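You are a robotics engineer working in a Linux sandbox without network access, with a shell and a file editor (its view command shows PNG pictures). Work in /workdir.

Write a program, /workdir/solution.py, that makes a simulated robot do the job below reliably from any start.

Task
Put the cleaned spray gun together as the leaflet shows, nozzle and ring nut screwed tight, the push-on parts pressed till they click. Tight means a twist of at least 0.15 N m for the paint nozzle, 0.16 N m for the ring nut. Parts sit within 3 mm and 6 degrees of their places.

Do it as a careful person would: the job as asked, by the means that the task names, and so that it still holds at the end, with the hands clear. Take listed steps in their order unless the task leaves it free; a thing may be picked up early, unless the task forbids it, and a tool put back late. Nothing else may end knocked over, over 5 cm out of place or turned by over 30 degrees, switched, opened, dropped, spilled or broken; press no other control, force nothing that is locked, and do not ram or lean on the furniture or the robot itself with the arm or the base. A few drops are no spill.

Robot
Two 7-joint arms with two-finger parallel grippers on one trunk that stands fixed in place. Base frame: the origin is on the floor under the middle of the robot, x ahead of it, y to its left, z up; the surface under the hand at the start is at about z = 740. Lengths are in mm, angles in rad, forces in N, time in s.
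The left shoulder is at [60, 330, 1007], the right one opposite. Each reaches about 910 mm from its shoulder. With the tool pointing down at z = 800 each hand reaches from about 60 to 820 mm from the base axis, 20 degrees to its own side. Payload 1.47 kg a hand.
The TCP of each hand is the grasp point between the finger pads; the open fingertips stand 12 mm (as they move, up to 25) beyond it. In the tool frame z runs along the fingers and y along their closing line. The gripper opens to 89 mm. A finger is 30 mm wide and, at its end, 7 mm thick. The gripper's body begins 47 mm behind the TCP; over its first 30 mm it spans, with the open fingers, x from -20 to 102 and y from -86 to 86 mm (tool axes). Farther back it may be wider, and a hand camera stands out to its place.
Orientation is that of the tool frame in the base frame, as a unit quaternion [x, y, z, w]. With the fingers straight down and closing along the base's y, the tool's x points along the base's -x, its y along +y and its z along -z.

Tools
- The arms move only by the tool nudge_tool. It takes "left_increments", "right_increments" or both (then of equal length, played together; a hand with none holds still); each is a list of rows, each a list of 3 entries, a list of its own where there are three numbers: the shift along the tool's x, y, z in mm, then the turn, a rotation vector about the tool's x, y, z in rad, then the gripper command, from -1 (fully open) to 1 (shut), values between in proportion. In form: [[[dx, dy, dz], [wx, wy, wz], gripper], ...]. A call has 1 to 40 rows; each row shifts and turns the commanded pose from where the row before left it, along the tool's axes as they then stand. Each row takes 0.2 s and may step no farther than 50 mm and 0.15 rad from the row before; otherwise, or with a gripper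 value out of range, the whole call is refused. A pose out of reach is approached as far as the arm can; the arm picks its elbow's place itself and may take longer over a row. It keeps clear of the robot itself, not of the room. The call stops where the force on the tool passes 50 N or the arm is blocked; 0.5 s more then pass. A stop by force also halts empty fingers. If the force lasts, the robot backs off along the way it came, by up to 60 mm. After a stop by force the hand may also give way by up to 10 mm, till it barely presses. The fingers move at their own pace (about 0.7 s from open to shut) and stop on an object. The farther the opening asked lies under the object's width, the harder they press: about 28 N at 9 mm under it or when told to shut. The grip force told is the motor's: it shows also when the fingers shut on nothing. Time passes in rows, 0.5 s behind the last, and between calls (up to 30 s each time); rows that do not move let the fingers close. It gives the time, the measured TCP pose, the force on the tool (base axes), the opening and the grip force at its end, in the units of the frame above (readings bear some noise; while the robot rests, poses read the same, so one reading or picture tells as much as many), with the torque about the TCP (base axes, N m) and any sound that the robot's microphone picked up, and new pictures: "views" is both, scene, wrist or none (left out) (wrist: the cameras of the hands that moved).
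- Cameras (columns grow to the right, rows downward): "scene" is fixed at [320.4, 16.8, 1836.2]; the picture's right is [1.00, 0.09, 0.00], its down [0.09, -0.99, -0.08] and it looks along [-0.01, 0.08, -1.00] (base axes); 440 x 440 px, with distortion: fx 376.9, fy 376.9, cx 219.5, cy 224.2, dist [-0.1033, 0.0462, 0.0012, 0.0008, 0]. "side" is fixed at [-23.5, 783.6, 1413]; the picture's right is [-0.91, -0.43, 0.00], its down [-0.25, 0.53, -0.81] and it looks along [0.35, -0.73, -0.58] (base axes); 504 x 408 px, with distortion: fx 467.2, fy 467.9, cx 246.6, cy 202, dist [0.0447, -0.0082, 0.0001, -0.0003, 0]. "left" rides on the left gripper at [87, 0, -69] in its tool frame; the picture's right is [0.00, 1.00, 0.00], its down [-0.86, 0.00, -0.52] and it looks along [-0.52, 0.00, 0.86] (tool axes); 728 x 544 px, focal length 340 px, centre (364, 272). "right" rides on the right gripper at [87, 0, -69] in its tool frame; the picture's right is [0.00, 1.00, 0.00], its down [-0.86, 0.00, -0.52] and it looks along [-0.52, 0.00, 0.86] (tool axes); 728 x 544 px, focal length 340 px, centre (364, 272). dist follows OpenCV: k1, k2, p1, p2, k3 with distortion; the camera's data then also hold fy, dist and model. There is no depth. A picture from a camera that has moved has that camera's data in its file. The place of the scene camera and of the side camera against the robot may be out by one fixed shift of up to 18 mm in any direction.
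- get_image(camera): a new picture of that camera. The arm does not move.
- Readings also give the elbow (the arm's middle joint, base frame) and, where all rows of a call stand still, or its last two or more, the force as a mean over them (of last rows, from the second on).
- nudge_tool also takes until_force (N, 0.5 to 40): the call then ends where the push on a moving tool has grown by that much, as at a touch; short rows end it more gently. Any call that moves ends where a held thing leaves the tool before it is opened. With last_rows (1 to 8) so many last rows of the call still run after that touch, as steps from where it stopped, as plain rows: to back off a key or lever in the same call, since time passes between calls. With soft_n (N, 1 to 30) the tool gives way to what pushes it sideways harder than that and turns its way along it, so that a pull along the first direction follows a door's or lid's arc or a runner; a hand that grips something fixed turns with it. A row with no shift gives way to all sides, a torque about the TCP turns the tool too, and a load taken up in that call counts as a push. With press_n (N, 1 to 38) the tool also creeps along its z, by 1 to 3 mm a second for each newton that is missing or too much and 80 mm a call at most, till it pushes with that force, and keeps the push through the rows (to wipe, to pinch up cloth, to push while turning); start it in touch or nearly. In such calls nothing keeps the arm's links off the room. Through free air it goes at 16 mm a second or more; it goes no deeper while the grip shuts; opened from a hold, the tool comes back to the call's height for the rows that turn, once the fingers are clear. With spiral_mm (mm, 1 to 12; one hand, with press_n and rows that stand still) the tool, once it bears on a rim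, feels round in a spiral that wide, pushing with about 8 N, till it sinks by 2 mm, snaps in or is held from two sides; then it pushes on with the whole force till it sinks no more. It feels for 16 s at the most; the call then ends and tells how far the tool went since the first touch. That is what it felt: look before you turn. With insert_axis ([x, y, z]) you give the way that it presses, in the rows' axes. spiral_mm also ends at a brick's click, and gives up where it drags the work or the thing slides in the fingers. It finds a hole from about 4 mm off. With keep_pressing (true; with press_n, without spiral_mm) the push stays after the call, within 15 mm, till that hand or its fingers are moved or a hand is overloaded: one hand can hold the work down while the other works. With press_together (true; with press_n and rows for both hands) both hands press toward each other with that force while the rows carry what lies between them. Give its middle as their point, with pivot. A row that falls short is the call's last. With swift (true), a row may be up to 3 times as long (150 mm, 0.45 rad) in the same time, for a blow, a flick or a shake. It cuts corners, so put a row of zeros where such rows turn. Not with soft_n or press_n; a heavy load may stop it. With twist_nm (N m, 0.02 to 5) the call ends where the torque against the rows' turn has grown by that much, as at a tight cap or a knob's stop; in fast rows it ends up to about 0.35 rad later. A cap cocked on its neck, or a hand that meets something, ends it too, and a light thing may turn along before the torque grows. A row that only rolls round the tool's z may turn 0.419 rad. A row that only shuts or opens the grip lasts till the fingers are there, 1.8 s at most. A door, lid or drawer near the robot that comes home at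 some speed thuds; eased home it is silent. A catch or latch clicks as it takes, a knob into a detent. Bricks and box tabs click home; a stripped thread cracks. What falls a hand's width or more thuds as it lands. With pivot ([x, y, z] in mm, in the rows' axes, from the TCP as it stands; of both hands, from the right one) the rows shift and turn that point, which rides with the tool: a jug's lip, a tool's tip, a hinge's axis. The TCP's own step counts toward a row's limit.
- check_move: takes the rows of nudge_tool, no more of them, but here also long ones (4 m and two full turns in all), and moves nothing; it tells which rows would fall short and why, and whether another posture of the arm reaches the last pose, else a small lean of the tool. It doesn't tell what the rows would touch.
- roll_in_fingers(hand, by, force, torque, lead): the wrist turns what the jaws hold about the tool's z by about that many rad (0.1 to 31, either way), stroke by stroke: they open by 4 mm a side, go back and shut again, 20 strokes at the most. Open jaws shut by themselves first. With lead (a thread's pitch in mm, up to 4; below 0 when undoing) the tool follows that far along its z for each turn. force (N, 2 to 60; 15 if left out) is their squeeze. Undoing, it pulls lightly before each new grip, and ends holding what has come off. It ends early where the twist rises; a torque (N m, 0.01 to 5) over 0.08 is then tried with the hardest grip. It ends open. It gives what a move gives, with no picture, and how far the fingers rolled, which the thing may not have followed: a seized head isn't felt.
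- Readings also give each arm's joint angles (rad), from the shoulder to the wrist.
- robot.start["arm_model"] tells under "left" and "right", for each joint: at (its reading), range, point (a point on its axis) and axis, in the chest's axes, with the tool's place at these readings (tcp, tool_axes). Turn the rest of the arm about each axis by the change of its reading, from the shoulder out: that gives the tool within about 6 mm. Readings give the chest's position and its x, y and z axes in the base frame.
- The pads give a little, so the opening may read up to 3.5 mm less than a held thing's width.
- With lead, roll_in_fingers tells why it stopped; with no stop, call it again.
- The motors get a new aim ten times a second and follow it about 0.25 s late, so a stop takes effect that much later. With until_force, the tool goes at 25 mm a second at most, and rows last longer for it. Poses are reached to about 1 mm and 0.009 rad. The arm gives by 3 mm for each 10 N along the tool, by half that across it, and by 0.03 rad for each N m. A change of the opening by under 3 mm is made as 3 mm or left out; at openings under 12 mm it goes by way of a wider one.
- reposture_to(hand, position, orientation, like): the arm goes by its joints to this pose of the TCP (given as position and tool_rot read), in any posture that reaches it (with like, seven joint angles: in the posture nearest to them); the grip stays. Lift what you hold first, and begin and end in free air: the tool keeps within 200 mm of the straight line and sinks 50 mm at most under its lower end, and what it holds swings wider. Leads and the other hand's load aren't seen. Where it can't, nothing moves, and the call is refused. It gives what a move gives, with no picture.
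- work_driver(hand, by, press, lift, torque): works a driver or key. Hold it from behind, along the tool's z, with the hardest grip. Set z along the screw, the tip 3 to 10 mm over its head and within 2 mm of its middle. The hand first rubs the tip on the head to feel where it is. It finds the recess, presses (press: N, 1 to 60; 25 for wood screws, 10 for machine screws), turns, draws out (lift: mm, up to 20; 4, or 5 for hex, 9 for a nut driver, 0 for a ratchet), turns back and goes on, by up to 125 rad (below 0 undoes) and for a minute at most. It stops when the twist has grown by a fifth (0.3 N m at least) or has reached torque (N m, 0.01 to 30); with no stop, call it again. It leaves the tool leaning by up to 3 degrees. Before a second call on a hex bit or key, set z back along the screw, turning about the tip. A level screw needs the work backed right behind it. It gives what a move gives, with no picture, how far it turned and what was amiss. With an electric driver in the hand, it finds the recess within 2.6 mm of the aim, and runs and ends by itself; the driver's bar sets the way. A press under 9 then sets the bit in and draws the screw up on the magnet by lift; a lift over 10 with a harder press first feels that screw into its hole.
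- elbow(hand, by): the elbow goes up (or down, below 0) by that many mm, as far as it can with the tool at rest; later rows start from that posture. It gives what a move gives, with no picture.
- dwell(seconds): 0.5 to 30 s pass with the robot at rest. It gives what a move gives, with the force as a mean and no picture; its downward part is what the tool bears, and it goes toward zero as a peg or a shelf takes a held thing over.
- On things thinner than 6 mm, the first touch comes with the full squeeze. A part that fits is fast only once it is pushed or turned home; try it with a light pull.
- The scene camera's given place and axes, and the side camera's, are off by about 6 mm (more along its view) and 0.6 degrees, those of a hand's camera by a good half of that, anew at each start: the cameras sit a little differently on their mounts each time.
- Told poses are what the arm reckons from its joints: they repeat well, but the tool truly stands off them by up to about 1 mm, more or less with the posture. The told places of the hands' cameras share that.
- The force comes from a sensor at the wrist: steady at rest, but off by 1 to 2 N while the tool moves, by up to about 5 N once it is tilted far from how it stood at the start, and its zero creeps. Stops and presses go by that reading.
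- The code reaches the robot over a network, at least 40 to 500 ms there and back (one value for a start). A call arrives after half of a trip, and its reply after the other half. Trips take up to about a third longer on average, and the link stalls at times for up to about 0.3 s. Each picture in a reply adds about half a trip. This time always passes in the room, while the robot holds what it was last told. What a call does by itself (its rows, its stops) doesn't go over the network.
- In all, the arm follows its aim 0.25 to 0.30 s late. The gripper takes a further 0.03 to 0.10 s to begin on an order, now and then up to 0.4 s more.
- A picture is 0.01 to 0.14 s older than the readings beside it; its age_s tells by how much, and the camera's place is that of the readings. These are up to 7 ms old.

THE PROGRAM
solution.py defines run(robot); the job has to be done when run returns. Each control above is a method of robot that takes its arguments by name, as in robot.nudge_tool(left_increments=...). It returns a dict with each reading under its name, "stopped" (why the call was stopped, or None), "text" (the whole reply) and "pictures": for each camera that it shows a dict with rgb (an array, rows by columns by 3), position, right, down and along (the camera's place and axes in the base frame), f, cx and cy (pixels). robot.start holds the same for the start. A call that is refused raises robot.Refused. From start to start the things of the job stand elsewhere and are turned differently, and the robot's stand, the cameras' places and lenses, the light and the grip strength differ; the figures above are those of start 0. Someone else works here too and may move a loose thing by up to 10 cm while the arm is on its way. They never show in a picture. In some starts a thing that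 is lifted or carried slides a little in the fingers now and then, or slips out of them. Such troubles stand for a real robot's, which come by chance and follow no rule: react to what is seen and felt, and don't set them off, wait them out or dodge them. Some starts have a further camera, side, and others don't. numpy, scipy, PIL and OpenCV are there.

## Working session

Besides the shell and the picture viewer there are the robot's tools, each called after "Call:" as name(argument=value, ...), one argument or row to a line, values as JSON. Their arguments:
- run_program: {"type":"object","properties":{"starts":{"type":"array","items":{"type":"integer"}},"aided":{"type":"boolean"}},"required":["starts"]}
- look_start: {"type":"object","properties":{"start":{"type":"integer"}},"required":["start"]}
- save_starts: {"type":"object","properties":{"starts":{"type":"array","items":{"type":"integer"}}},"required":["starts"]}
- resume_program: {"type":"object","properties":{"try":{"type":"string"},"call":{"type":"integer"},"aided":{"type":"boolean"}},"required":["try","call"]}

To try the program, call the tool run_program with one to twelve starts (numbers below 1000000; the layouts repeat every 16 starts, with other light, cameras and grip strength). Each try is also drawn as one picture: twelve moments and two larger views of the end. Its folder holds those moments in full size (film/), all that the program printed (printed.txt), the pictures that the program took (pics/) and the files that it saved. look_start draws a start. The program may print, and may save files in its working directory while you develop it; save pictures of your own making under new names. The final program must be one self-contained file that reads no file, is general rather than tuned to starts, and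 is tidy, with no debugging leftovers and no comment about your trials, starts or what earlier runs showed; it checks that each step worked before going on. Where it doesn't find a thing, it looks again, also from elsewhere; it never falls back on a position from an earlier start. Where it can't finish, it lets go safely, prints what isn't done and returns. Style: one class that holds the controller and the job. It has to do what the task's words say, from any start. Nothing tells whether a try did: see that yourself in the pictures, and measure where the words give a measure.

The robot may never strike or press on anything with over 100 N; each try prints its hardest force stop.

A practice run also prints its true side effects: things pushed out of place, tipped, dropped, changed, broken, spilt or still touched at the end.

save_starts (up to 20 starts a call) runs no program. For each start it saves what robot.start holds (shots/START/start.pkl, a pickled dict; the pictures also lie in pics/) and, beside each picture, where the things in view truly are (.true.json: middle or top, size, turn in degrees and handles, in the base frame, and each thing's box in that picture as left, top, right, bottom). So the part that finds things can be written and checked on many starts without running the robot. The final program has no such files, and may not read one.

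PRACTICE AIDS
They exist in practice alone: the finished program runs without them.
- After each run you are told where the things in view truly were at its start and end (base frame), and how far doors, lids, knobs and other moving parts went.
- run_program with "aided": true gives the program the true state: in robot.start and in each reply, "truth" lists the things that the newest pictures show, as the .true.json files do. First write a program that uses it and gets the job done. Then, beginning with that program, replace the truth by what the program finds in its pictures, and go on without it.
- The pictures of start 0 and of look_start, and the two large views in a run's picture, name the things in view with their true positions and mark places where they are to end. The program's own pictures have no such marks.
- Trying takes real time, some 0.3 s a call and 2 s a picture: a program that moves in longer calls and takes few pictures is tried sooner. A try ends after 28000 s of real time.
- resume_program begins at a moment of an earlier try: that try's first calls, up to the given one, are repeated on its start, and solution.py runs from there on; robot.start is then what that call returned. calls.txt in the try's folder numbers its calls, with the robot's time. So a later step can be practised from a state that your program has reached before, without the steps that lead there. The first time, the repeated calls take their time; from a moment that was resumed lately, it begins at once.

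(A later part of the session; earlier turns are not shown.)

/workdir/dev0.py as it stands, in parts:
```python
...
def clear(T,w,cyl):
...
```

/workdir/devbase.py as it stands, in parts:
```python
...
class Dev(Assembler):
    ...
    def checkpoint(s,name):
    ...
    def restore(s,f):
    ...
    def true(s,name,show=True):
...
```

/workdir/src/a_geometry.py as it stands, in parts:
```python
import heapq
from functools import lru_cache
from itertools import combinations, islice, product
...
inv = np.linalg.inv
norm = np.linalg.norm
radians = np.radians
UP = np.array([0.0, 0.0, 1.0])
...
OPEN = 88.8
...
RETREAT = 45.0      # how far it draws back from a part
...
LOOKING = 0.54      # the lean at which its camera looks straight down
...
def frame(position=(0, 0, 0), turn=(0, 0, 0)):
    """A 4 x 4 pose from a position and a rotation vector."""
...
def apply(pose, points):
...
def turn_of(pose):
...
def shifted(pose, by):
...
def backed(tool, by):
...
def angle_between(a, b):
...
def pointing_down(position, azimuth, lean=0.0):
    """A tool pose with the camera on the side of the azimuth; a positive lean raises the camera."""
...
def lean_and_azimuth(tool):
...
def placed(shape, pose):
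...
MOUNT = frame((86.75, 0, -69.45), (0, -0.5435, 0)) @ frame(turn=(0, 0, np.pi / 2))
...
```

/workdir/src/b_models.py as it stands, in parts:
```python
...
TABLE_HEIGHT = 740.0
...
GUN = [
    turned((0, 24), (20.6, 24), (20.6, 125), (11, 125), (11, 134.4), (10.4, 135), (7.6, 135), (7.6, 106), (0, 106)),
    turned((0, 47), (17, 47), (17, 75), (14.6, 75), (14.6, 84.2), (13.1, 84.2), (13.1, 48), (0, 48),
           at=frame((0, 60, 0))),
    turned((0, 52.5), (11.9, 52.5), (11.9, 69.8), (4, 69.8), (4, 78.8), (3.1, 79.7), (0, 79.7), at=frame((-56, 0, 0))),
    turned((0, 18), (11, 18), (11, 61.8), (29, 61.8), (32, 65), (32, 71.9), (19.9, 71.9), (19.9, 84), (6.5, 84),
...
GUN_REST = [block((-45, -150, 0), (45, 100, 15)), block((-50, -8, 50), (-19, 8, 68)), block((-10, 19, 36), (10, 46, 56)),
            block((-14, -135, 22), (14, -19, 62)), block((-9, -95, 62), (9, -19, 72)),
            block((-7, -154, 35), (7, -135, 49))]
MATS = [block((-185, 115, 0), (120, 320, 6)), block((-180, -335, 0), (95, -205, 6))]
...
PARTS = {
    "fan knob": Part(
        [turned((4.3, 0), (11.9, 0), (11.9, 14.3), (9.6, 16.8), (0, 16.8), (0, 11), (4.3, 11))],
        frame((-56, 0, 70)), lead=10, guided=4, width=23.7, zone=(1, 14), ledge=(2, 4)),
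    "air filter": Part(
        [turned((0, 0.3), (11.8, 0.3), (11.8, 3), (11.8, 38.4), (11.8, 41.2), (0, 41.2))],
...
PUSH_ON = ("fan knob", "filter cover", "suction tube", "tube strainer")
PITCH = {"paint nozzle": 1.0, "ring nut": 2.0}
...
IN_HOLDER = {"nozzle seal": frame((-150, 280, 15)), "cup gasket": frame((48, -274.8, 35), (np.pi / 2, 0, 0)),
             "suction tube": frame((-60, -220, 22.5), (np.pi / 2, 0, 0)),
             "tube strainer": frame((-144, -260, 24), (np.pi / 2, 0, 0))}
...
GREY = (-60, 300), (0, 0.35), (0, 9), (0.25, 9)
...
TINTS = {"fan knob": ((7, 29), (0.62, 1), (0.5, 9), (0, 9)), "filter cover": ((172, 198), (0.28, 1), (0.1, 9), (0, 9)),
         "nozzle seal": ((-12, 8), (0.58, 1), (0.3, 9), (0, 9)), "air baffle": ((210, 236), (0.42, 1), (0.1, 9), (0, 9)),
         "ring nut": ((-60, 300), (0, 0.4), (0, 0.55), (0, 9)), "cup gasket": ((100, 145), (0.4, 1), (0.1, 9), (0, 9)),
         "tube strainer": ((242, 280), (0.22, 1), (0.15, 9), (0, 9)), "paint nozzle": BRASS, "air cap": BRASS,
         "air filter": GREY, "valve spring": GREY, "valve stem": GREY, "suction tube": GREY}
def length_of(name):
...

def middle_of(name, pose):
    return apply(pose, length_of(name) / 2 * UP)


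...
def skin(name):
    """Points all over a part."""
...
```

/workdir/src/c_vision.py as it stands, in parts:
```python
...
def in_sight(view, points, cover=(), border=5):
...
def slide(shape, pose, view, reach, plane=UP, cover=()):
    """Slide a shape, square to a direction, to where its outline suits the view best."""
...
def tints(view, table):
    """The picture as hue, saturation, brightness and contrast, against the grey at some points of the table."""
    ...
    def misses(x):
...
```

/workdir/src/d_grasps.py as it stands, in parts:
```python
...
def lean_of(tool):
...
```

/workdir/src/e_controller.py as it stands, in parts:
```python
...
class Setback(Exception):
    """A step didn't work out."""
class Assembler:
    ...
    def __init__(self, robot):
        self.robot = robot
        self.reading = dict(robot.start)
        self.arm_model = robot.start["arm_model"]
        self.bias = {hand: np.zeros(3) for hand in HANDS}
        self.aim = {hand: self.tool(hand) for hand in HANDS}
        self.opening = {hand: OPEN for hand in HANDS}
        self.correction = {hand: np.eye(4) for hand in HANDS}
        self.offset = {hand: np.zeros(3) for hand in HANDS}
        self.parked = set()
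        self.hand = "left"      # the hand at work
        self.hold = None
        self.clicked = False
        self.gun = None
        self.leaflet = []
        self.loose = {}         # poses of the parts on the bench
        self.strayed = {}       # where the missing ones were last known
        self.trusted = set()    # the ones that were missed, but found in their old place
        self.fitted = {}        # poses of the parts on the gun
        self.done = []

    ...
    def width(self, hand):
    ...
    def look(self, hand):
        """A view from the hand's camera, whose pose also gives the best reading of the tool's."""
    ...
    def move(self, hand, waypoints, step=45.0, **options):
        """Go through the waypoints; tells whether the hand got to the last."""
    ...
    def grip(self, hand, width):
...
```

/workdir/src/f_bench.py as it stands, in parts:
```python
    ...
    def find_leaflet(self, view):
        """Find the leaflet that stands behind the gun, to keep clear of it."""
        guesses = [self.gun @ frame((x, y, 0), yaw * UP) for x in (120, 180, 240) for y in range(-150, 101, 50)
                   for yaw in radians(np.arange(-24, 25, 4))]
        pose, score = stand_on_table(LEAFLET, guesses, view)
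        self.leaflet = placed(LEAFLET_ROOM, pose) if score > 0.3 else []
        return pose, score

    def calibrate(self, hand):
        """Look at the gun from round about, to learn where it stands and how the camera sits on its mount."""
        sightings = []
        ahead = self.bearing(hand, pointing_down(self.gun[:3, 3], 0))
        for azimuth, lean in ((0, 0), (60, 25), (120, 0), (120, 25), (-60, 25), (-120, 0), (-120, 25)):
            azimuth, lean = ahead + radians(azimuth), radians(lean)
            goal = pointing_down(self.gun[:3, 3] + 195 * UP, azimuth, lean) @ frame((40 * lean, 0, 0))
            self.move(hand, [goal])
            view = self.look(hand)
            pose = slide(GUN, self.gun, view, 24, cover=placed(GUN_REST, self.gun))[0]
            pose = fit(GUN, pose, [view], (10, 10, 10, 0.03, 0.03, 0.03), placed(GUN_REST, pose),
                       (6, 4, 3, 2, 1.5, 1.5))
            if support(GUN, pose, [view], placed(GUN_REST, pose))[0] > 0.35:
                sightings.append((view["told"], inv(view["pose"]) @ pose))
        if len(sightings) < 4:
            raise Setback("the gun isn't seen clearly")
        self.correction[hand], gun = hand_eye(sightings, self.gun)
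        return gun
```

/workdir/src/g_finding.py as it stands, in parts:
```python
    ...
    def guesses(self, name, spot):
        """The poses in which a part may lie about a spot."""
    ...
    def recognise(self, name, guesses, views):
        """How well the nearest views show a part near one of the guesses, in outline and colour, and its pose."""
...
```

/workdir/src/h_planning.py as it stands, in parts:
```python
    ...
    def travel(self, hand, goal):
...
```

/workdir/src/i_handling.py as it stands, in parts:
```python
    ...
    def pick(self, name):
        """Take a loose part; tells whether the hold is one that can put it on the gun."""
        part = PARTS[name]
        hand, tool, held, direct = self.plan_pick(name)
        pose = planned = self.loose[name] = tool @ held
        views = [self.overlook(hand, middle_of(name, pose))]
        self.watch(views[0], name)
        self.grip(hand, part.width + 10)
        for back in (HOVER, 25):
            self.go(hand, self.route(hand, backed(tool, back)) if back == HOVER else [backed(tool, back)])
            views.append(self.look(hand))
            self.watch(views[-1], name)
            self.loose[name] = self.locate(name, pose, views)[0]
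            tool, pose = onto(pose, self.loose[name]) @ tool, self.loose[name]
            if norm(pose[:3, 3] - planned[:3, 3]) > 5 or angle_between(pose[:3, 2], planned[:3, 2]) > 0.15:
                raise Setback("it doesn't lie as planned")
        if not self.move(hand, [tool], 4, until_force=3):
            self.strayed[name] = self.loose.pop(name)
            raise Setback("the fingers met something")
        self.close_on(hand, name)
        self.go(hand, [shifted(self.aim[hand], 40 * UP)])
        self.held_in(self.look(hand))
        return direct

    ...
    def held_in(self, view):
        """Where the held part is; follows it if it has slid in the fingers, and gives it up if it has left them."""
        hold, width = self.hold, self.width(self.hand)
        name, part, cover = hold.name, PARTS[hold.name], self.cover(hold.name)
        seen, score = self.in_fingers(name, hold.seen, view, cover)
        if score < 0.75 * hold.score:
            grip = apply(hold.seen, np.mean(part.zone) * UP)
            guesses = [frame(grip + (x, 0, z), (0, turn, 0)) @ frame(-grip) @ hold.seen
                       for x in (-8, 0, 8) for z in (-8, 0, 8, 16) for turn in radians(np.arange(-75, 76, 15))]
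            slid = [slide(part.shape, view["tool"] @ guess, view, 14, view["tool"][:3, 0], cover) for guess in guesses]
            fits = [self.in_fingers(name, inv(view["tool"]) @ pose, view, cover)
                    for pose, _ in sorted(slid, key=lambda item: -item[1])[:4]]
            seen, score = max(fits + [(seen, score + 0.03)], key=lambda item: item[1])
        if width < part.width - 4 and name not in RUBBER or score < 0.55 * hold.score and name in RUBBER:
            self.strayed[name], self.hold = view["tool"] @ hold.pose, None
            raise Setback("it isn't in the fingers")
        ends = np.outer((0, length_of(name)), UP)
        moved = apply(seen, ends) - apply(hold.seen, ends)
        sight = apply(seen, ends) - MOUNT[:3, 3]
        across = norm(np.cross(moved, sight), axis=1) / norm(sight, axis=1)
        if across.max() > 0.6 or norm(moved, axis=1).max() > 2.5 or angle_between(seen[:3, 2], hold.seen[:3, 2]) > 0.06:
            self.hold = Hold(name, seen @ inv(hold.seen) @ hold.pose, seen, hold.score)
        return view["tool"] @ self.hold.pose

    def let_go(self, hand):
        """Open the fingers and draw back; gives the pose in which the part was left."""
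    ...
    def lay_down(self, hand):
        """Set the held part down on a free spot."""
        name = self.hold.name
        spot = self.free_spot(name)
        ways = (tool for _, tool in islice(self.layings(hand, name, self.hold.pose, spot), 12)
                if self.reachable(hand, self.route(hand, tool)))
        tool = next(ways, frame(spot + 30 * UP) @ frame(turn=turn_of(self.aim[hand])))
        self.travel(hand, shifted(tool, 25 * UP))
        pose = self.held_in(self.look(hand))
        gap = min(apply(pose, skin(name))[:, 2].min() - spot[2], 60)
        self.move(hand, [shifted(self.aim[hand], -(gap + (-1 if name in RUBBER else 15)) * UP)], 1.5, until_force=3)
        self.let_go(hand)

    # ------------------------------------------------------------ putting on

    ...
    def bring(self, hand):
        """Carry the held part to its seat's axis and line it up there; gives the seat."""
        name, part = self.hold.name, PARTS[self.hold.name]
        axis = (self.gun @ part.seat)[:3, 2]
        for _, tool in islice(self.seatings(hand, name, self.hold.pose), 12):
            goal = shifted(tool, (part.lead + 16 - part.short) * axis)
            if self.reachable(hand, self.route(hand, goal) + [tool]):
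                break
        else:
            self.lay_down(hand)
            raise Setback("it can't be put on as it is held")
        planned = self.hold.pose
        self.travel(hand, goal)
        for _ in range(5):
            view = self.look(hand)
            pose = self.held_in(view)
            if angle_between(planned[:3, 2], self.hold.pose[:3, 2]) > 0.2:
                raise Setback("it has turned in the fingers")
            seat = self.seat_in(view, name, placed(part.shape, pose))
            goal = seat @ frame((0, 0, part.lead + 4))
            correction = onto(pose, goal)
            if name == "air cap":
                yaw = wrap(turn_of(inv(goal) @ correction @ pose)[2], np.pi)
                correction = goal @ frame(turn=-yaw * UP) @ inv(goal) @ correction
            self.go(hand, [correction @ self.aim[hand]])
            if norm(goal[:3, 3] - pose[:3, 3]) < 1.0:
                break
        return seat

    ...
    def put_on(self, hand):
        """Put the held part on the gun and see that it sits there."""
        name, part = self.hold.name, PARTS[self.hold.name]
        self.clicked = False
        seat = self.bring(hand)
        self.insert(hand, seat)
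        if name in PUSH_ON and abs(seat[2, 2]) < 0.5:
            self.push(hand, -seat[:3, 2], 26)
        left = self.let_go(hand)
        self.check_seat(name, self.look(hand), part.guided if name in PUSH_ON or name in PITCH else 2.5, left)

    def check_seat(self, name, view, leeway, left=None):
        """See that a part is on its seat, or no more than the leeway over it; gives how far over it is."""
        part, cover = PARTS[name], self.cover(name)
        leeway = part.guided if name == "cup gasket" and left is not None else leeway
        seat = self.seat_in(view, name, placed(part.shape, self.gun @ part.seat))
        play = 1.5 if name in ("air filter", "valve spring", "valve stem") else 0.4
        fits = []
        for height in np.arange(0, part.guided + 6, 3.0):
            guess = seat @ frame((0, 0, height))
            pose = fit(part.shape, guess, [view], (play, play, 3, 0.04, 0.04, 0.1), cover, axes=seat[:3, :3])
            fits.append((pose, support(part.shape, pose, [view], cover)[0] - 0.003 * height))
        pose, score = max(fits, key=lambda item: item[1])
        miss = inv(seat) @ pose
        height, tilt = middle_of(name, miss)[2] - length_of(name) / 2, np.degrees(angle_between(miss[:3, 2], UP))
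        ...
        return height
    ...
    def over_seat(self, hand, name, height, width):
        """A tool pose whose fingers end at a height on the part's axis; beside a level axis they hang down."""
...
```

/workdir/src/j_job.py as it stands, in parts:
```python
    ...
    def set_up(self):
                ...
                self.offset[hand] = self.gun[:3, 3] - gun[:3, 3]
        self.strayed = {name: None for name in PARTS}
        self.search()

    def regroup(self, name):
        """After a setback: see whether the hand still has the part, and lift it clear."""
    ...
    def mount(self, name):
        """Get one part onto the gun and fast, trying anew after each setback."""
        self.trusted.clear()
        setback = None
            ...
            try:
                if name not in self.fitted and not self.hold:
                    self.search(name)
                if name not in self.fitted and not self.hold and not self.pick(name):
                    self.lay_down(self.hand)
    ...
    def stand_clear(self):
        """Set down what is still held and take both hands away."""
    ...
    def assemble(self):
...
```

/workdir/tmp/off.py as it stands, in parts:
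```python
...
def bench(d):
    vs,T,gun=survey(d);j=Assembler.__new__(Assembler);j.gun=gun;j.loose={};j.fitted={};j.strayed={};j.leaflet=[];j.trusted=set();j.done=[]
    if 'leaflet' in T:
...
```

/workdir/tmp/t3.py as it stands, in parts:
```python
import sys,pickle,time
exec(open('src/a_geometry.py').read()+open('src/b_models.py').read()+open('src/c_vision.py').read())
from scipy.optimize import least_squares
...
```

```bash
cd /workdir && cp -r src src_bak1 && python3 - <<'E'
import re
def sub(f,a,b,n=1):
    s=open(f).read(); assert s.count(a)>=1,(f,a); open(f,'w').write(s.replace(a,b) if n==0 else s.replace(a,b,n))
sub('src/e_controller.py',"        self.trusted = set()    # the ones that were missed, but found in their old place\n","        self.misses = []        # the places at which parts have been missed of late\n")
sub('src/f_bench.py',"        return pose, score\n\n    def calibrate","\n    def calibrate")
sub('src/f_bench.py','''        for azimuth, lean in ((0, 0), (60, 25), (120, 0), (120, 25), (-60, 25), (-120, 0), (-120, 25)):
            azimuth, lean = ahead + radians(azimuth), radians(lean)
            goal = pointing_down(self.gun[:3, 3] + 195 * UP, azimuth, lean) @ frame((40 * lean, 0, 0))
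            self.move(hand, [goal])
''','''        goals = [pointing_down(self.gun[:3, 3] + (0, y, 215), 0, LOOKING) for y in (-110, 110)]
        goals += [pointing_down(self.gun[:3, 3] + 195 * UP, ahead + azimuth, lean) @ frame((40 * lean, 0, 0)) for
                  azimuth, lean in radians([(0, 0), (60, 25), (120, 0), (120, 25), (-60, 25), (-120, 0), (-120, 25)])]
        for goal in goals:
            self.move(hand, [goal])
''')
open('src/g_finding.py','a').write('''
    def overlook(self, hand, point):
        """A view of the bench from high over a point, or as near to that as the arm and the leaflet allow."""
        x, y, _ = self.gun[:3, 3]
        eye = np.clip(point[0], 322, x + 190), np.clip(point[1], y - 330, y + 400), TABLE_HEIGHT + 320
        tool = pointing_down((0, 0, 0), 0, np.interp(eye[0], (322, 400), (0, LOOKING)))
        self.travel(hand, shifted(tool, eye - (tool @ MOUNT)[:3, 3]))
        if self.opening[hand] < OPEN:
            self.grip(hand, OPEN)
        view = self.look(hand)
        table = apply(self.gun, list(product(range(-220, 150, 12), range(-390, 440, 12), [0])))
        view["tints"] = tints(view, table[in_sight(view, table, placed(GUN + GUN_REST + MATS, self.gun))])
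        return view

    def miss(self, name, pose):
        """Note that a part isn't where it was thought to be."""
        self.loose.pop(name, None)
        self.strayed[name] = pose
        self.misses.append((name, middle_of(name, pose)))

    def times_missed(self, name, pose):
        return sum(other == name and norm(place - middle_of(name, pose)) < 12 for other, place in self.misses)

    def watch(self, view, point):
        """See that the loose parts round a point are still in their places."""
        moved = []
        for name, pose in self.loose.items():
            near = norm(middle_of(name, pose) - point) < 200
            if near and not self.times_missed(name, pose):
                cover = self.cover(name)
                if in_sight(view, apply(pose, skin(name)), cover, 30).mean() > 0.6:
                    score = slide(PARTS[name].shape, pose, view, 4, cover=cover)[1]
                    print('   watch', name, '%.2f' % score)
                    moved += [name] * int(score < 0.3)
        for name in moved:
            self.miss(name, self.loose[name])
        if moved:
            raise Setback("something has been moved")

    def identify(self, views):
        """Find missing parts in some views; parts of one colour share out the places so that they suit best."""
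        def candidate(name, guesses):
            score, pose = self.recognise(name, guesses, views)
            print('   candidate', name, '%.2f' % score, middle_of(name, pose) - self.gun[:3, 3], pose[:3, 2])
            return score - 0.08 * self.times_missed(name, pose), name, pose

        def merit(choice):
            places = [middle_of(name, pose) for _, name, pose in choice if pose is not None]
            return sum(score for score, _, _ in choice) - sum(norm(a - b) < 20 for a, b in combinations(places, 2))

        def accept(choice):
            for _, name, pose in choice:
                if pose is not None:
                    self.loose[name] = pose
                    del self.strayed[name]

        unmoved = [candidate(name, [pose]) for name, pose in self.strayed.items() if pose is not None]
        accept([item for item in unmoved if item[0] > 0.8])
        for grey in (False, True):
            names = [name for name in self.strayed if (TINTS[name] is GREY) == grey]
            spots = self.spots(names, views) if names else {}
            for tint in dict.fromkeys(TINTS[name] for name in names):
                options = [[(0.45, name, None)] + [item for item in unmoved if item[1] == name]
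                           + [candidate(name, self.guesses(name, spot)) for spot in spots[name]]
                           for name in names if TINTS[name] == tint]
                accept(max(product(*options), key=merit))

    def lookouts(self):
        """Yield lists of points to look down from: round the last known places, then over the whole bench."""
        if all(pose is not None for pose in self.strayed.values()):
            yield [middle_of(name, pose) + offset for name, pose in self.strayed.items()
                   for offset in ((80, 0, 0), (-50, 80, 0), (-50, -80, 0))]
        yield apply(self.gun, list(product((120, -110), (400, 250, 100, -80, -250), [0])))
        yield apply(self.gun, list(product((190, 10, -170), (330, 170, 10, -160, -330), [0])))

    def search(self):
        """Look for the missing parts, ever more widely."""
        for points in self.lookouts():
            if not self.strayed:
                return
            order = sorted(points, key=lambda point: point[1], reverse=self.hand == "left")
            self.identify([self.overlook("left" if point[1] > 120 else "right" if point[1] < -120 else self.hand, point)
                           for point in order])
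''')
sub('src/i_handling.py','self.watch(views[0], name)','self.watch(views[0], pose[:3, 3])')
sub('src/i_handling.py','self.watch(views[-1], name)','self.watch(views[-1], pose[:3, 3])')
sub('src/i_handling.py','            self.strayed[name] = self.loose.pop(name)\n','            self.miss(name, pose)\n')
sub('src/i_handling.py','''            self.strayed[name], self.hold = view["tool"] @ hold.pose, None
''','''            self.hold = None
            self.miss(name, view["tool"] @ hold.pose)
''')
sub('src/j_job.py','self.strayed = {name: None for name in PARTS}','self.strayed = {name: self.gun @ IN_HOLDER[name] if name in IN_HOLDER else None for name in PARTS}')
sub('src/j_job.py','self.trusted.clear()','self.misses.clear()')
sub('src/j_job.py','''                if name not in self.fitted and not self.hold:
                    self.search(name)
''','''                if name not in self.fitted and not self.hold:
                    self.find(name)
''')
sub('src/j_job.py','''    def regroup(self, name):''','''    def find(self, name):
        """Make sure of a part's whereabouts; one that was last seen over its seat may have dropped onto it."""
        part, last = PARTS[name], self.strayed.get(name)
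        if last is not None and norm((inv(self.gun @ part.seat) @ last)[:2, 3]) < 15:
            self.travel(self.hand, backed(self.over_seat(self.hand, name, length_of(name), OPEN), RETREAT))
            self.grip(self.hand, OPEN)
            with suppress(Setback):
                return self.check_seat(name, self.look(self.hand), part.leeway)
        self.search()
        if name not in self.loose:
            raise Setback("it isn't to be found")

    def regroup(self, name):''')
sub('src/a_geometry.py','from functools','from contextlib import suppress\nfrom functools')
sub('src/j_job.py','part.leeway','leeway_of(name)')
sub('src/b_models.py','''def middle_of(''','''def leeway_of(name):
    """How far over its seat a part may stand before it is made fast."""
    return PARTS[name].guided if name in (*PUSH_ON, *PITCH, "cup gasket") else 2.5


def middle_of(''')
sub('src/i_handling.py','''        left = self.let_go(hand)
        self.check_seat(name, self.look(hand), part.guided if name in PUSH_ON or name in PITCH else 2.5, left)
''','''        self.let_go(hand)
        self.check_seat(name, self.look(hand), leeway_of(name))
''')
sub('src/i_handling.py','def check_seat(self, name, view, leeway, left=None):','def check_seat(self, name, view, leeway):')
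sub('src/i_handling.py','''        leeway = part.guided if name == "cup gasket" and left is not None else leeway
''','')
sub('src/i_handling.py','''        name, part = self.hold.name, PARTS[self.hold.name]
        self.clicked = False''','''        name = self.hold.name
        self.clicked = False''')
E
cat > tmp/full.py <<'E'
class Full(Dev):
    def cmp(s,name,pose,tag):
        t=s.true(name,False)
        if t: print('  CMP',tag,name,'err',middle_of(name,pose)-t['centre'],'tilt est %.1f true %.1f'%(np.degrees(angle_between(pose[:3,2],UP)),t['tilt']))
    def mount(s,name):
        s.now=name.split()[1]; print('=====',name,'t=%.0f real=%.0f'%(s.reading['time'],time.time()-s.t0)); s.checkpoint(s.now)
        super().mount(name)
    def plan_pick(s,name):
        t=time.time(); r=super().plan_pick(name); h,tool,held,direct=r
        print('  plan',name,h,'direct',direct,'lean %.0f az %.0f'%(lean_of(tool),np.degrees(lean_and_azimuth(tool)[1])),'held',held[:3,3],held[:3,2],'%.1fs'%(time.time()-t)); return r
    def close_on(s,h,name):
        s.cmp(name,s.loose[name],'located'); super().close_on(h,name)
    def held_in(s,v):
        old=s.hold; p=super().held_in(v)
        if s.hold is not old: print('  SLID',(s.hold.pose-old.pose)[:3,3],'%.1f deg'%np.degrees(angle_between(s.hold.pose[:3,2],old.pose[:3,2])))
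        s.cmp(s.hold.name,p,'held w=%.1f s0=%.2f'%(s.width(s.hand),s.hold.score)); return p
    def check_seat(s,name,v,l):
        t=s.true(name,False)
        if t: print('  TRUE seat miss',np.array(t['centre'])-middle_of(name,s.gun@PARTS[name].seat),'tilt',t['tilt'],'yaw',t['yaw'])
        return super().check_seat(name,v,l)
    def search(s):
        if s.strayed: print('  SEARCH',list(s.strayed))
        super().search()
    def set_up(s):
        super().set_up(); print('gun',s.gun[:3,3],turn_of(s.gun)*1000,'offset',s.offset['right'],'leaflet',bool(s.leaflet))
def run(robot):
    j=Full(robot)
    try:
        if RESUME:
            j.restore(RESUME[0]); j.reading=dict(robot.start)
            for name in PARTS:
                if name not in j.done and name.split()[1] not in RESUME[1:]: j.mount(name); j.done.append(name)
                elif name not in j.done: break
            j.stand_clear()
        else: j.assemble()
    except Exception: traceback.print_exc(file=sys.stdout)
    print('END t=%.0f real=%.0f'%(j.reading['time'],time.time()-j.t0))
    sys.stdout=j.out
    print(''.join(l[:150] for l in open('log.txt') if l.startswith(('SETBACK','Stopped','The spray','END','Traceback'))))
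RESUME=None
E
sed -i 's/j.trusted=set()/j.misses=[]/' tmp/off.py; python3 build.py tmp/full.py
```

```text
1719 lines
```

Call:
run_program(
  starts=[3],
  aided=true,
)

```text
start 3: the program ran to its end; ended at 2040 s after 1154 calls; force stops 0; side effects: none; picture: runs/023_start3/film.png
truly, at the start (base frame, mm): valve spring middle [473.0, 211.0, 764.0], turned 81.0 degrees; valve stem middle [476.0, 99.0, 772.0], turned 140.0 degrees; nozzle seal middle [325.0, 240.0, 757.0], turned -90.0 degrees; air baffle middle [362.0, 13.0, 746.0], turned -118.0 degrees; air cap middle [646.0, 278.0, 761.0], turned 146.0 degrees; air filter middle [561.0, 201.0, 767.0], turned 96.0 degrees; paint nozzle middle [514.0, 323.0, 754.0], turned 43.0 degrees; ring nut middle [420.0, 153.0, 760.0], turned -85.0 degrees; filter cover middle [331.0, 357.0, 750.0], turned 12.0 degrees; fan knob middle [534.0, -13.0, 748.0], turned 62.0 degrees; cup gasket middle [523.0, -317.0, 775.0], turned -180.0 degrees; suction tube middle [414.0, -310.0, 763.0], turned 0.0 degrees; tube strainer middle [331.0, -314.0, 764.0], turned 180.0 degrees; flow cup middle [510.0, 460.0, 781.0], turned -90.0 degrees; paint sieve middle [410.0, 460.0, 762.0], turned -90.0 degrees; bubble level middle [330.0, 460.0, 759.0], turned -90.0 degrees
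truly, at the end (base frame, mm): valve spring middle [475.0, -39.0, 863.0], turned 72.0 degrees; valve stem middle [554.0, -41.0, 747.0], turned 109.0 degrees; nozzle seal middle [432.0, 54.0, 753.0], turned 37.0 degrees; air baffle middle [475.0, -40.0, 871.0], turned -179.0 degrees; air cap middle [475.0, -39.0, 898.0], turned 90.0 degrees; air filter middle [475.0, 21.0, 811.0], turned 66.0 degrees; paint nozzle middle [475.0, -40.0, 890.0], turned 33.0 degrees; ring nut middle [475.0, -40.0, 872.0], turned -95.0 degrees; filter cover middle [475.0, 20.0, 827.0], turned -49.0 degrees; fan knob middle [419.0, -40.0, 819.0], turned -162.0 degrees; cup gasket middle [522.0, -317.0, 775.0], turned 180.0 degrees; suction tube middle [414.0, -310.0, 763.0], turned 0.0 degrees; tube strainer middle [331.0, -314.0, 764.0], turned 180.0 degrees; paint sieve middle [410.0, 460.0, 762.0], turned -90.0 degrees; bubble level middle [330.0, 460.0, 759.0], turned -90.0 degrees; flow cup middle [510.0, 460.0, 781.0], turned -90.0 degrees
SETBACK air filter something has been moved
SETBACK valve stem it doesn't sit in its place
SETBACK nozzle seal it isn't in the fingers
SETBACK nozzle seal it isn't in the fingers
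SETBACK nozzle seal it doesn't go on
SETBACK nozzle seal it doesn't go on
SETBACK nozzle seal it doesn't sit in its place
SETBACK paint nozzle it doesn't go on
SETBACK paint nozzle it doesn't go on
SETBACK cup gasket it isn't in the fingers
SETBACK cup gasket it isn't to be found
SETBACK cup gasket it isn't to be found
SETBACK cup gasket it isn't to be found
SETBACK cup gasket it isn't to be found
SETBACK cup gasket it isn't to be found
SETBACK cup gasket it isn't to be found
SETBACK cup gasket it isn't to be found
SETBACK cup gasket it isn't to be found
SETBACK cup gasket it isn't to be found
Stopped (cup gasket: it isn't to be found). Not done: cup gasket, suction tube, tube strainer.
END t=2040 real=1127
```

```bash
cd /workdir && ./lg 023 170 | grep -v -e '^move .* True' -e '^look' -e '^grip' | awk '/===== cup gasket/{c=1} c&&n++>40{exit} {print}' | grep -v 'watch.* 0\.[5-9]' | head -230
```

```text
  SEARCH ['fan knob', 'air filter', 'filter cover', 'valve spring', 'valve stem', 'nozzle seal', 'paint nozzle', 'air baffle', 'air cap', 'ring nut', 'cup gasket', 'sucti
   candidate nozzle seal 1.15 [-150.21  279.99   16.87] [ 0. -0.  1.]
   candidate cup gasket 0.96 [  48.02 -277.45   35.01] [ 0.01 -1.   -0.  ]
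   candidate suction tube 1.23 [ -60.23 -269.8    22.57] [ 0. -1.  0.]
   candidate tube strainer 0.74 [-144.   -274.15   23.99] [ 0.01 -1.    0.  ]
   candidate fan knob 0.39 [ 40.   -99.02  27.71] [-0.97  0.01  0.25]
   candidate fan knob 1.01 [58.95 26.51  9.83] [0. 0. 1.]
   candidate fan knob 0.22 [-37.62  20.58  27.12] [ 1.   -0.01  0.07]
   candidate filter cover 1.10 [-144.38  397.18   10.38] [-0. -0.  1.]
   candidate paint nozzle 0.59 [167.22 314.85  22.1 ] [0.08 0.   1.  ]
   candidate paint nozzle 0.76 [ 38.87 361.29  14.78] [ 0.69 -0.73  0.01]
   candidate paint nozzle 0.24 [  31.04 -104.85   36.1 ] [-0.  0.  1.]
   candidate air cap 1.10 [170.69 316.94  20.69] [-0. -0.  1.]
   candidate air cap 0.39 [ 30.56 372.44  20.7 ] [ 0. -0.  1.]
   candidate air cap 0.34 [  32.62 -111.57   33.25] [-1.    0.    0.06]
   candidate air baffle 1.21 [-112.82   53.      5.85] [-0. -0.  1.]
   candidate ring nut 0.81 [-55.3  192.35  20.26] [ 0. -0.  1.]
   candidate ring nut 0.22 [25.12 92.36 42.07] [-0.31 -0.95 -0.03]
   candidate ring nut 0.19 [-197.41  226.82   32.92] [ 1.    0.04 -0.02]
   candidate ring nut 0.29 [40.5  61.03 41.82] [ 1.    0.01 -0.07]
   candidate ring nut 0.38 [  41.04 -104.33   41.85] [ 0.99  0.06 -0.09]
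   candidate ring nut 0.00 [ 67.96 451.16  14.25] [0. 0. 1.]
   candidate ring nut 0.00 [-47.97 -11.11  29.25] [0. 0. 1.]
   candidate ring nut 0.00 [ 2.87 58.01 29.25] [0. 0. 1.]
   candidate tube strainer 0.74 [-144.01 -274.15   23.99] [ 0.01 -1.    0.  ]
   candidate air filter 0.93 [ 85.78 240.17  26.33] [-0. -0.  1.]
   candidate air filter 0.30 [ -4.59 248.31  29.11] [-0.35 -0.03  0.94]
   candidate air filter 0.29 [ 245.5  -405.84   10.87] [1.   0.02 0.09]
   candidate air filter 0.09 [129.64 452.99  20.3 ] [0. 0. 1.]
   candidate air filter 0.30 [ -2.04 132.61  26.3 ] [ 0. -0.  1.]
   candidate air filter 0.28 [132.63 217.11  24.46] [-0. -0.  1.]
   candidate air filter 0.32 [36.06 78.58 27.3 ] [ 0.03 -1.    0.07]
   candidate air filter 0.09 [128.5 428.4  20.3] [-0.  0.  1.]
   candidate valve spring 0.37 [ 82.9  242.45  24.75] [-0.24 -0.05  0.97]
   candidate valve spring 0.82 [ -2.71 250.89  23.8 ] [ 0. -0.  1.]
   candidate valve spring 0.44 [ 227.25 -402.82   18.55] [-0.35  0.06  0.93]
   candidate valve spring 0.14 [135.83 463.88  17.8 ] [ 0. -0.  1.]
   candidate valve spring 0.51 [ -2.35 138.98  24.79] [ 0.31 -0.11  0.94]
   candidate valve spring 0.31 [129.73 214.71  17.8 ] [-0.  0.  1.]
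   candidate valve spring 0.45 [40.36 81.6  21.11] [ 0.02 -1.    0.03]
   candidate valve spring 0.08 [128.97 426.42  17.8 ] [ 0. -0.  1.]
   candidate valve stem 0.33 [ 79.46 243.32  31.5 ] [-0. -0.  1.]
   candidate valve stem 0.51 [ -4.74 251.36  31.5 ] [-0.  0.  1.]
   candidate valve stem 0.45 [ 227.07 -400.96   25.03] [-0.29 -0.01  0.96]
   candidate valve stem 0.13 [133.9  471.06  25.5 ] [-0. -0.  1.]
   candidate valve stem 0.82 [  1.05 138.17  31.51] [0. 0. 1.]
   candidate valve stem 0.26 [126.67 220.11  25.5 ] [-0.  0.  1.]
   candidate valve stem 0.28 [43.88 74.79 22.84] [-0.01 -0.97 -0.23]
   candidate valve stem 0.10 [134.22 428.61  25.59] [0.02 0.05 1.  ]
gun [473.37 -40.12 740.88] [0.   0.   2.31] offset [-2.29 -0.08  0.12] leaflet True
===== fan knob t=121 real=108
CHECKPOINT knob 68 152.0
  plan fan knob right direct True lean 15 az -0 held [-1.06  0.   29.17] [-0.26 -0.   -0.97] 1.5s
  CMP located fan knob err [-2.44 -0.33  1.29] tilt est 0.0 true 0.0
  CMP held w=23.5 s0=0.30 fan knob err [-0.82 -0.01  1.21] tilt est 0.3 true 0.0
  SLID [-2.87 -0.03  2.13] 1.2 deg
  CMP held w=23.5 s0=0.30 fan knob err [-3.83 -0.4   0.03] tilt est 1.1 true 0.0
  CMP held w=23.5 s0=0.30 fan knob err [-0.84 -1.58  0.14] tilt est 0.2 true 1.0
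  CMP held w=23.5 s0=0.30 fan knob err [-1.32 -1.4   0.26] tilt est 0.3 true 1.0
   >> nudge_tool STOP8
move right False [410.97 -33.41 837.79] [ 0.66  0.42 12.2 ] [-0.1 -1.2 -0.2] {'until_force': 2.5} STOP8 [-0.476, 0.658, 1.408, 2.166, -1.002, 1.164, -0.878]
  CMP held w=23.5 s0=0.30 fan knob err [-1.11 -1.36  1.15] tilt est 0.2 true 1.0
   >> nudge_tool the right tool went since the first touch: [-0.8, -0.7, -7.6] | stopped in row 2 (right hand): it sank and bears again, or is held from two sides
  CMP held w=23.5 s0=0.30 fan knob err [-1.16 -0.9   0.35] tilt est 0.5 true 1.0
  TRUE seat miss [1.63 0.25 0.72] tilt 0 yaw -162.0
  seat fan knob score 0.65 height 1.4 tilt 1.9 [-0.14 -0.05] yaw -0.0
   >> nudge_tool STOP9
move right False [417.37 -40.25 849.95] [0.43 0.14 3.27] [-0.1 -0.2  0. ] {'until_force': 2.5} STOP9 [-0.567, 0.475, 1.311, 2.203, -0.593, 0.901, 0.321]
   >> nudge_tool heard: snap
  TRUE seat miss [ 1.63  0.25 -0.28] tilt 0 yaw -162.0
  seat fan knob score 0.59 height -0.0 tilt 0.3 [-0.01  0.02] yaw -0.0
===== air filter t=210 real=140
CHECKPOINT filter 114 211.2
  plan air filter left direct True lean 0 az -15 held [ 0.    0.   53.92] [ 0. -0. -1.] 1.5s
   watch paint nozzle 0.30
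   watch valve spring 0.36
   watch valve stem 0.46
SETBACK air filter something has been moved
  SEARCH ['paint nozzle']
   candidate paint nozzle 0.78 [ 38.73 361.69  15.22] [ 0.68 -0.73  0.02]
   candidate paint nozzle 0.78 [ 38.72 361.69  15.22] [ 0.68 -0.73  0.02]
  plan air filter left direct True lean 0 az -15 held [ 0.    0.   53.92] [ 0. -0. -1.] 0.7s
   watch valve spring 0.42
   watch valve spring 0.38
   watch air filter 0.40
   watch valve spring 0.37
  CMP located air filter err [-1.88 -0.46  0.18] tilt est 0.0 true 0.0
  CMP held w=23.5 s0=0.33 air filter err [-1.84 -0.08  0.27] tilt est 0.3 true 0.0
  CMP held w=23.5 s0=0.33 air filter err [-2.42  0.14  0.23] tilt est 0.3 true 0.0
  CMP held w=23.5 s0=0.33 air filter err [-1.59  0.49  0.62] tilt est 0.1 true 0.0
  CMP held w=23.5 s0=0.33 air filter err [-2.39 -0.2  -0.11] tilt est 0.1 true 0.0
   >> nudge_tool STOP34
move left False [473.58  19.41 849.35] [0.66 0.46 0.53] [-0.5 -0.4 -0.3] {'until_force': 2.5} STOP34 [0.08, 0.363, 0.6, 2.0, -0.267, 0.859, 0.04]
  CMP held w=23.5 s0=0.33 air filter err [-1.59 -0.4   0.32] tilt est 0.1 true 0.0
  TRUE seat miss [ 1.77  1.12 -0.48] tilt 0 yaw 66.0
  seat air filter score 0.68 height -0.4 tilt 0.6 [-0.02  0.17] yaw -0.0
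===== filter cover t=263 real=169
CHECKPOINT cover 153 265.2
  plan filter cover left direct True lean 0 az 0 held [ 0.    0.   27.07] [ 0. -0. -1.] 0.4s
   watch filter cover 0.47
   watch filter cover 0.45
  CMP located filter cover err [-2.    0.01  1.24] tilt est 0.0 true 0.0
  CMP held w=38.0 s0=0.38 filter cover err [-1.74 -0.14  0.63] tilt est 0.4 true 0.0
  CMP held w=38.0 s0=0.38 filter cover err [-0.95 -0.1   1.44] tilt est 0.4 true 0.0
  CMP held w=38.0 s0=0.38 filter cover err [-1.12 -1.02  1.61] tilt est 0.3 true 1.0
  CMP held w=38.0 s0=0.38 filter cover err [-1.59 -0.71  0.88] tilt est 0.2 true 0.0
   >> nudge_tool STOP21
move left False [472.89  20.31 841.65] [-0.19  0.24  3.94] [-0.4 -0.6  0.2] {'until_force': 2.5} STOP21 [0.162, 0.358, 0.515, 2.0, -0.239, 0.85, -0.243]
  CMP held w=38.0 s0=0.38 filter cover err [-1.5  -0.19  0.98] tilt est 0.3 true 1.0
  TRUE seat miss [1.77 0.12 0.77] tilt 0 yaw -49.0
  seat filter cover score 0.45 height 1.5 tilt 0.5 [0.03 0.23] yaw 0.0
   >> nudge_tool STOP10
move left False [473.23  19.88 859.85] [-0.47 -0.78  2.97] [-0.7 -0.5 -0.1] {'until_force': 2.5} STOP10 [0.223, 0.311, 0.45, 1.997, -0.183, 0.874, 0.255]
   >> nudge_tool heard: snap
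  TRUE seat miss [ 1.77  0.12 -0.23] tilt 0 yaw -49.0
  seat filter cover score 0.47 height 0.1 tilt 0.2 [-0.04  0.13] yaw 0.0
===== valve spring t=317 real=196
CHECKPOINT spring 198 319.1
  plan valve spring left direct True lean 0 az -15 held [ 0.    0.   48.94] [ 0. -0. -1.] 0.4s
   watch ring nut 0.40
   watch paint nozzle 0.39
   watch valve spring 0.41
   watch paint nozzle 0.44
   watch ring nut 0.49
   watch valve spring 0.34
   watch paint nozzle 0.47
  CMP located valve spring err [-2.15 -0.46  0.69] tilt est 0.0 true 0.0
  CMP held w=12.8 s0=0.39 valve spring err [-2.59 -0.13  0.33] tilt est 0.3 true 0.0
  SLID [-0.93 -0.15  1.39] 1.1 deg
  CMP held w=12.8 s0=0.39 valve spring err [-2.37 -0.25 -0.66] tilt est 1.4 true 0.0
  CMP held w=12.8 s0=0.39 valve spring err [-1.86  0.47 -1.07] tilt est 0.2 true 1.0
  CMP held w=12.8 s0=0.39 valve spring err [-2.59  0.43 -1.46] tilt est 0.3 true 1.0
   >> nudge_tool STOP8
move left False [474.18 -40.95 900.87] [ 0.16 -0.61 23.02] [-0.7 -0.5  0.2] {'until_force': 2.5} STOP8 [0.396, 0.333, 0.375, 1.77, -0.133, 1.044, 0.031]
  CMP held w=12.8 s0=0.39 valve spring err [-2.25  0.78 -1.29] tilt est 0.3 true 2.0
   >> nudge_tool the left tool went since the first touch: [-0.5, 2.6, -23.3] | stopped in row 2 (left hand): it sank and bears again, or is held from two sides
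  SLID [-0.43  0.09 -1.04] 0.4 deg
  CMP held w=12.0 s0=0.39 valve spring err [-2.28  0.44 -1.53] tilt est 1.1 true 2.0
  TRUE seat miss [ 1.63  0.12 -0.68] tilt 0 yaw 67.0
  seat valve spring score 0.50 height -0.1 tilt 0.3 [-0.05 -0.31] yaw 0.0
===== valve stem t=359 real=219
CHECKPOINT stem 227 360.9
  plan valve stem left direct True lean 0 az -60 held [ 0.    0.   48.94] [ 0. -0. -1.] 0.8s
   watch ring nut 0.47
   watch valve stem 0.49
  CMP located valve stem err [-1.53 -0.53  0.39] tilt est 0.0 true 0.0
  CMP held w=12.5 s0=0.25 valve stem err [-1.92 -0.18  0.42] tilt est 0.4 true 0.0
  SLID [-16.01  -0.49  -1.52] 17.8 deg
  CMP held w=12.5 s0=0.25 valve stem err [-5.83  6.94  0.47] tilt est 17.3 true 0.0
  CMP held w=12.5 s0=0.25 valve stem err [-8.38  4.16 -1.93] tilt est 0.3 true 17.0
  CMP held w=12.5 s0=0.25 valve stem err [-8.58  3.86 -1.36] tilt est 0.4 true 17.0
   >> nudge_tool STOP27
move left False [474.99 -40.84 905.24] [ 0.51 -0.67  7.25] [-0.3 -0.5 -0.1] {'until_force': 2.5} STOP27 [0.52, 0.173, 0.227, 2.103, -0.178, 0.574, 0.353]
  CMP held w=12.5 s0=0.25 valve stem err [-8.79  4.21 -1.96] tilt est 0.3 true 17.0
  TRUE seat miss [ 7.63 -2.88  1.62] tilt 41 yaw 169.0
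  seat valve stem score 0.24 height 0.9 tilt 0.6 [ 0.16 -0.22] yaw 0.0
SETBACK valve stem it doesn't sit in its place
  TRUE seat miss [ 7.63 -2.88  1.62] tilt 41 yaw 169.0
  seat valve stem score 0.34 height -1.5 tilt 3.0 [1.77 0.55] yaw 0.1
===== nozzle seal t=402 real=242
CHECKPOINT seal 259 403.4
  plan nozzle seal left direct True lean 0 az -15 held [ 0.   0.  21.6] [ 0. -0. -1.] 0.4s
  CMP located nozzle seal err [-1.84 -0.    0.78] tilt est 0.1 true 0.0
  CMP held w=30.5 s0=0.35 nozzle seal err [-2.79  0.26 -0.42] tilt est 0.1 true 6.0
  SLID [10.34 -0.07 26.89] 7.0 deg
  CMP held w=29.2 s0=0.35 nozzle seal err [ 7.02 -2.15 13.37] tilt est 7.2 true 0.0
SETBACK nozzle seal it isn't in the fingers
  TRUE seat miss [-148.37  280.12 -110.75] tilt 0 yaw -86.0
  seat nozzle seal score 0.20 height -1.5 tilt 1.5 [-0.1  -0.01] yaw 0.0
  SEARCH ['nozzle seal']
   candidate nozzle seal 0.21 [  5.06   0.58 125.1 ] [0.14 0.15 0.98]
   candidate nozzle seal 1.10 [-149.74  278.98   16.87] [ 0. -0.  1.]
  plan nozzle seal left direct True lean 0 az -15 held [ 0.   0.  21.6] [ 0. -0. -1.] 1.8s
  CMP located nozzle seal err [-1.49 -0.55  0.76] tilt est 0.1 true 0.0
  CMP held w=30.0 s0=0.39 nozzle seal err [-1.75 -0.21  0.42] tilt est 0.4 true 4.0
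  SLID [-0.59  0.17  2.7 ] 1.2 deg
  CMP held w=30.0 s0=0.39 nozzle seal err [-2.47 -0.3  -0.89] tilt est 1.5 true 4.0
   >> nudge_tool heard: thud
SETBACK nozzle seal it isn't in the fingers
  TRUE seat miss [ -42.37   92.12 -114.75] tilt 46 yaw 58.0
  seat nozzle seal score 0.18 height -1.3 tilt 1.0 [-0.03  0.04] yaw 0.0
  SEARCH ['nozzle seal']
   candidate nozzle seal 0.22 [  5.27   0.03 125.29] [0.16 0.02 0.99]
   candidate nozzle seal 0.44 [-44.41  92.28  16.67] [0. 0. 1.]
   candidate nozzle seal 0.00 [  0.2    0.22 125.49] [-0.02  0.01  1.  ]
   candidate nozzle seal 0.62 [-46.41  93.73  16.68] [-0.  0.  1.]
  plan nozzle seal right direct True lean 0 az 135 held [-10.    0.   21.6] [ 0. -0. -1.] 1.0s
   watch nozzle seal 0.44
   watch nozzle seal 0.36
  CMP located nozzle seal err [-2.25 -0.19  4.54] tilt est 0.0 true 46.0
  SLID [-0.26  0.77  0.06] 0.1 deg
  CMP held w=29.5 s0=0.14 nozzle seal err [ 0.84 -2.61  3.9 ] tilt est 0.2 true 61.0
  SLID [10.01  1.36 26.85] 33.5 deg
  CMP held w=29.2 s0=0.14 nozzle seal err [-8.37  7.09 17.88] tilt est 33.6 true 45.0
  SLID [0.75 1.11 1.73] 2.9 deg
  CMP held w=29.2 s0=0.14 nozzle seal err [ 43.54 -94.91 173.77] tilt est 3.0 true 45.0
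  SLID [-2.66 -1.72  4.73] 5.8 deg
  CMP held w=29.2 s0=0.14 nozzle seal err [ 40.98 -92.48 157.11] tilt est 5.8 true 45.0
  SLID [ 0.9  -0.96  5.66] 2.9 deg
  CMP held w=29.2 s0=0.14 nozzle seal err [ 44.46 -90.82 158.71] tilt est 2.8 true 45.0
  SLID [ 2.91 -1.06  5.58] 3.0 deg
  CMP held w=29.2 s0=0.14 nozzle seal err [ 45.14 -90.87 159.62] tilt est 3.1 true 45.0
  SLID [ 3.93 -0.74  4.59] 1.7 deg
  CMP held w=29.2 s0=0.14 nozzle seal err [ 46.11 -90.63 159.33] tilt est 1.7 true 45.0
  SLID [ 7.5  -2.35 -5.69] 0.2 deg
  CMP held w=29.2 s0=0.14 nozzle seal err [ 43.2  -89.58 128.13] tilt est 0.2 true 45.0
SETBACK nozzle seal it doesn't go on
  SLID [ 4.15 -0.63  1.48] 2.1 deg
  CMP held w=29.2 s0=0.14 nozzle seal err [ 46.63 -87.55 175.21] tilt est 2.2 true 45.0
  SLID [ 2.84 -1.18  1.53] 2.4 deg
  CMP held w=29.2 s0=0.14 nozzle seal err [ 42.78 -91.27 173.56] tilt est 2.3 true 45.0
  SLID [2.7  0.12 6.59] 1.8 deg
  CMP held w=29.2 s0=0.14 nozzle seal err [ 46.15 -91.72 158.12] tilt est 1.8 true 45.0
  SLID [ 1.55 -0.2  -0.05] 2.1 deg
  CMP held w=29.2 s0=0.14 nozzle seal err [ 42.18 -92.81 162.47] tilt est 2.3 true 45.0
  SLID [2.42 0.47 4.62] 2.2 deg
  CMP held w=29.2 s0=0.14 nozzle seal err [ 44.71 -92.68 159.4 ] tilt est 2.1 true 45.0
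  SLID [2.08 0.17 4.15] 0.5 deg
  CMP held w=29.2 s0=0.14 nozzle seal err [ 45.15 -92.43 159.71] tilt est 0.8 true 45.0
  SLID [-1.99 -0.67 -7.7 ] 7.1 deg
  CMP held w=29.2 s0=0.14 nozzle seal err [ 35.86 -96.52 128.29] tilt est 7.5 true 45.0
SETBACK nozzle seal it doesn't go on
  SLID [ 5.47  0.8  14.31] 8.0 deg
  CMP held w=29.2 s0=0.14 nozzle seal err [ 44.53 -92.39 163.02] tilt est 15.4 true 45.0
  SLID [-5.39 -0.   -2.03] 7.0 deg
  CMP held w=29.2 s0=0.14 nozzle seal err [ 37.19 -96.69 174.  ] tilt est 6.9 true 45.0
  SLID [-1.72 -1.18 -2.02] 2.2 deg
  CMP held w=29.2 s0=0.14 nozzle seal err [ 37.91 -94.53 162.67] tilt est 2.1 true 45.0
  SLID [-4.35  0.75 -1.45] 2.2 deg
  CMP held w=29.2 s0=0.14 nozzle seal err [ 37.39 -96.68 161.49] tilt est 2.3 true 45.0
```

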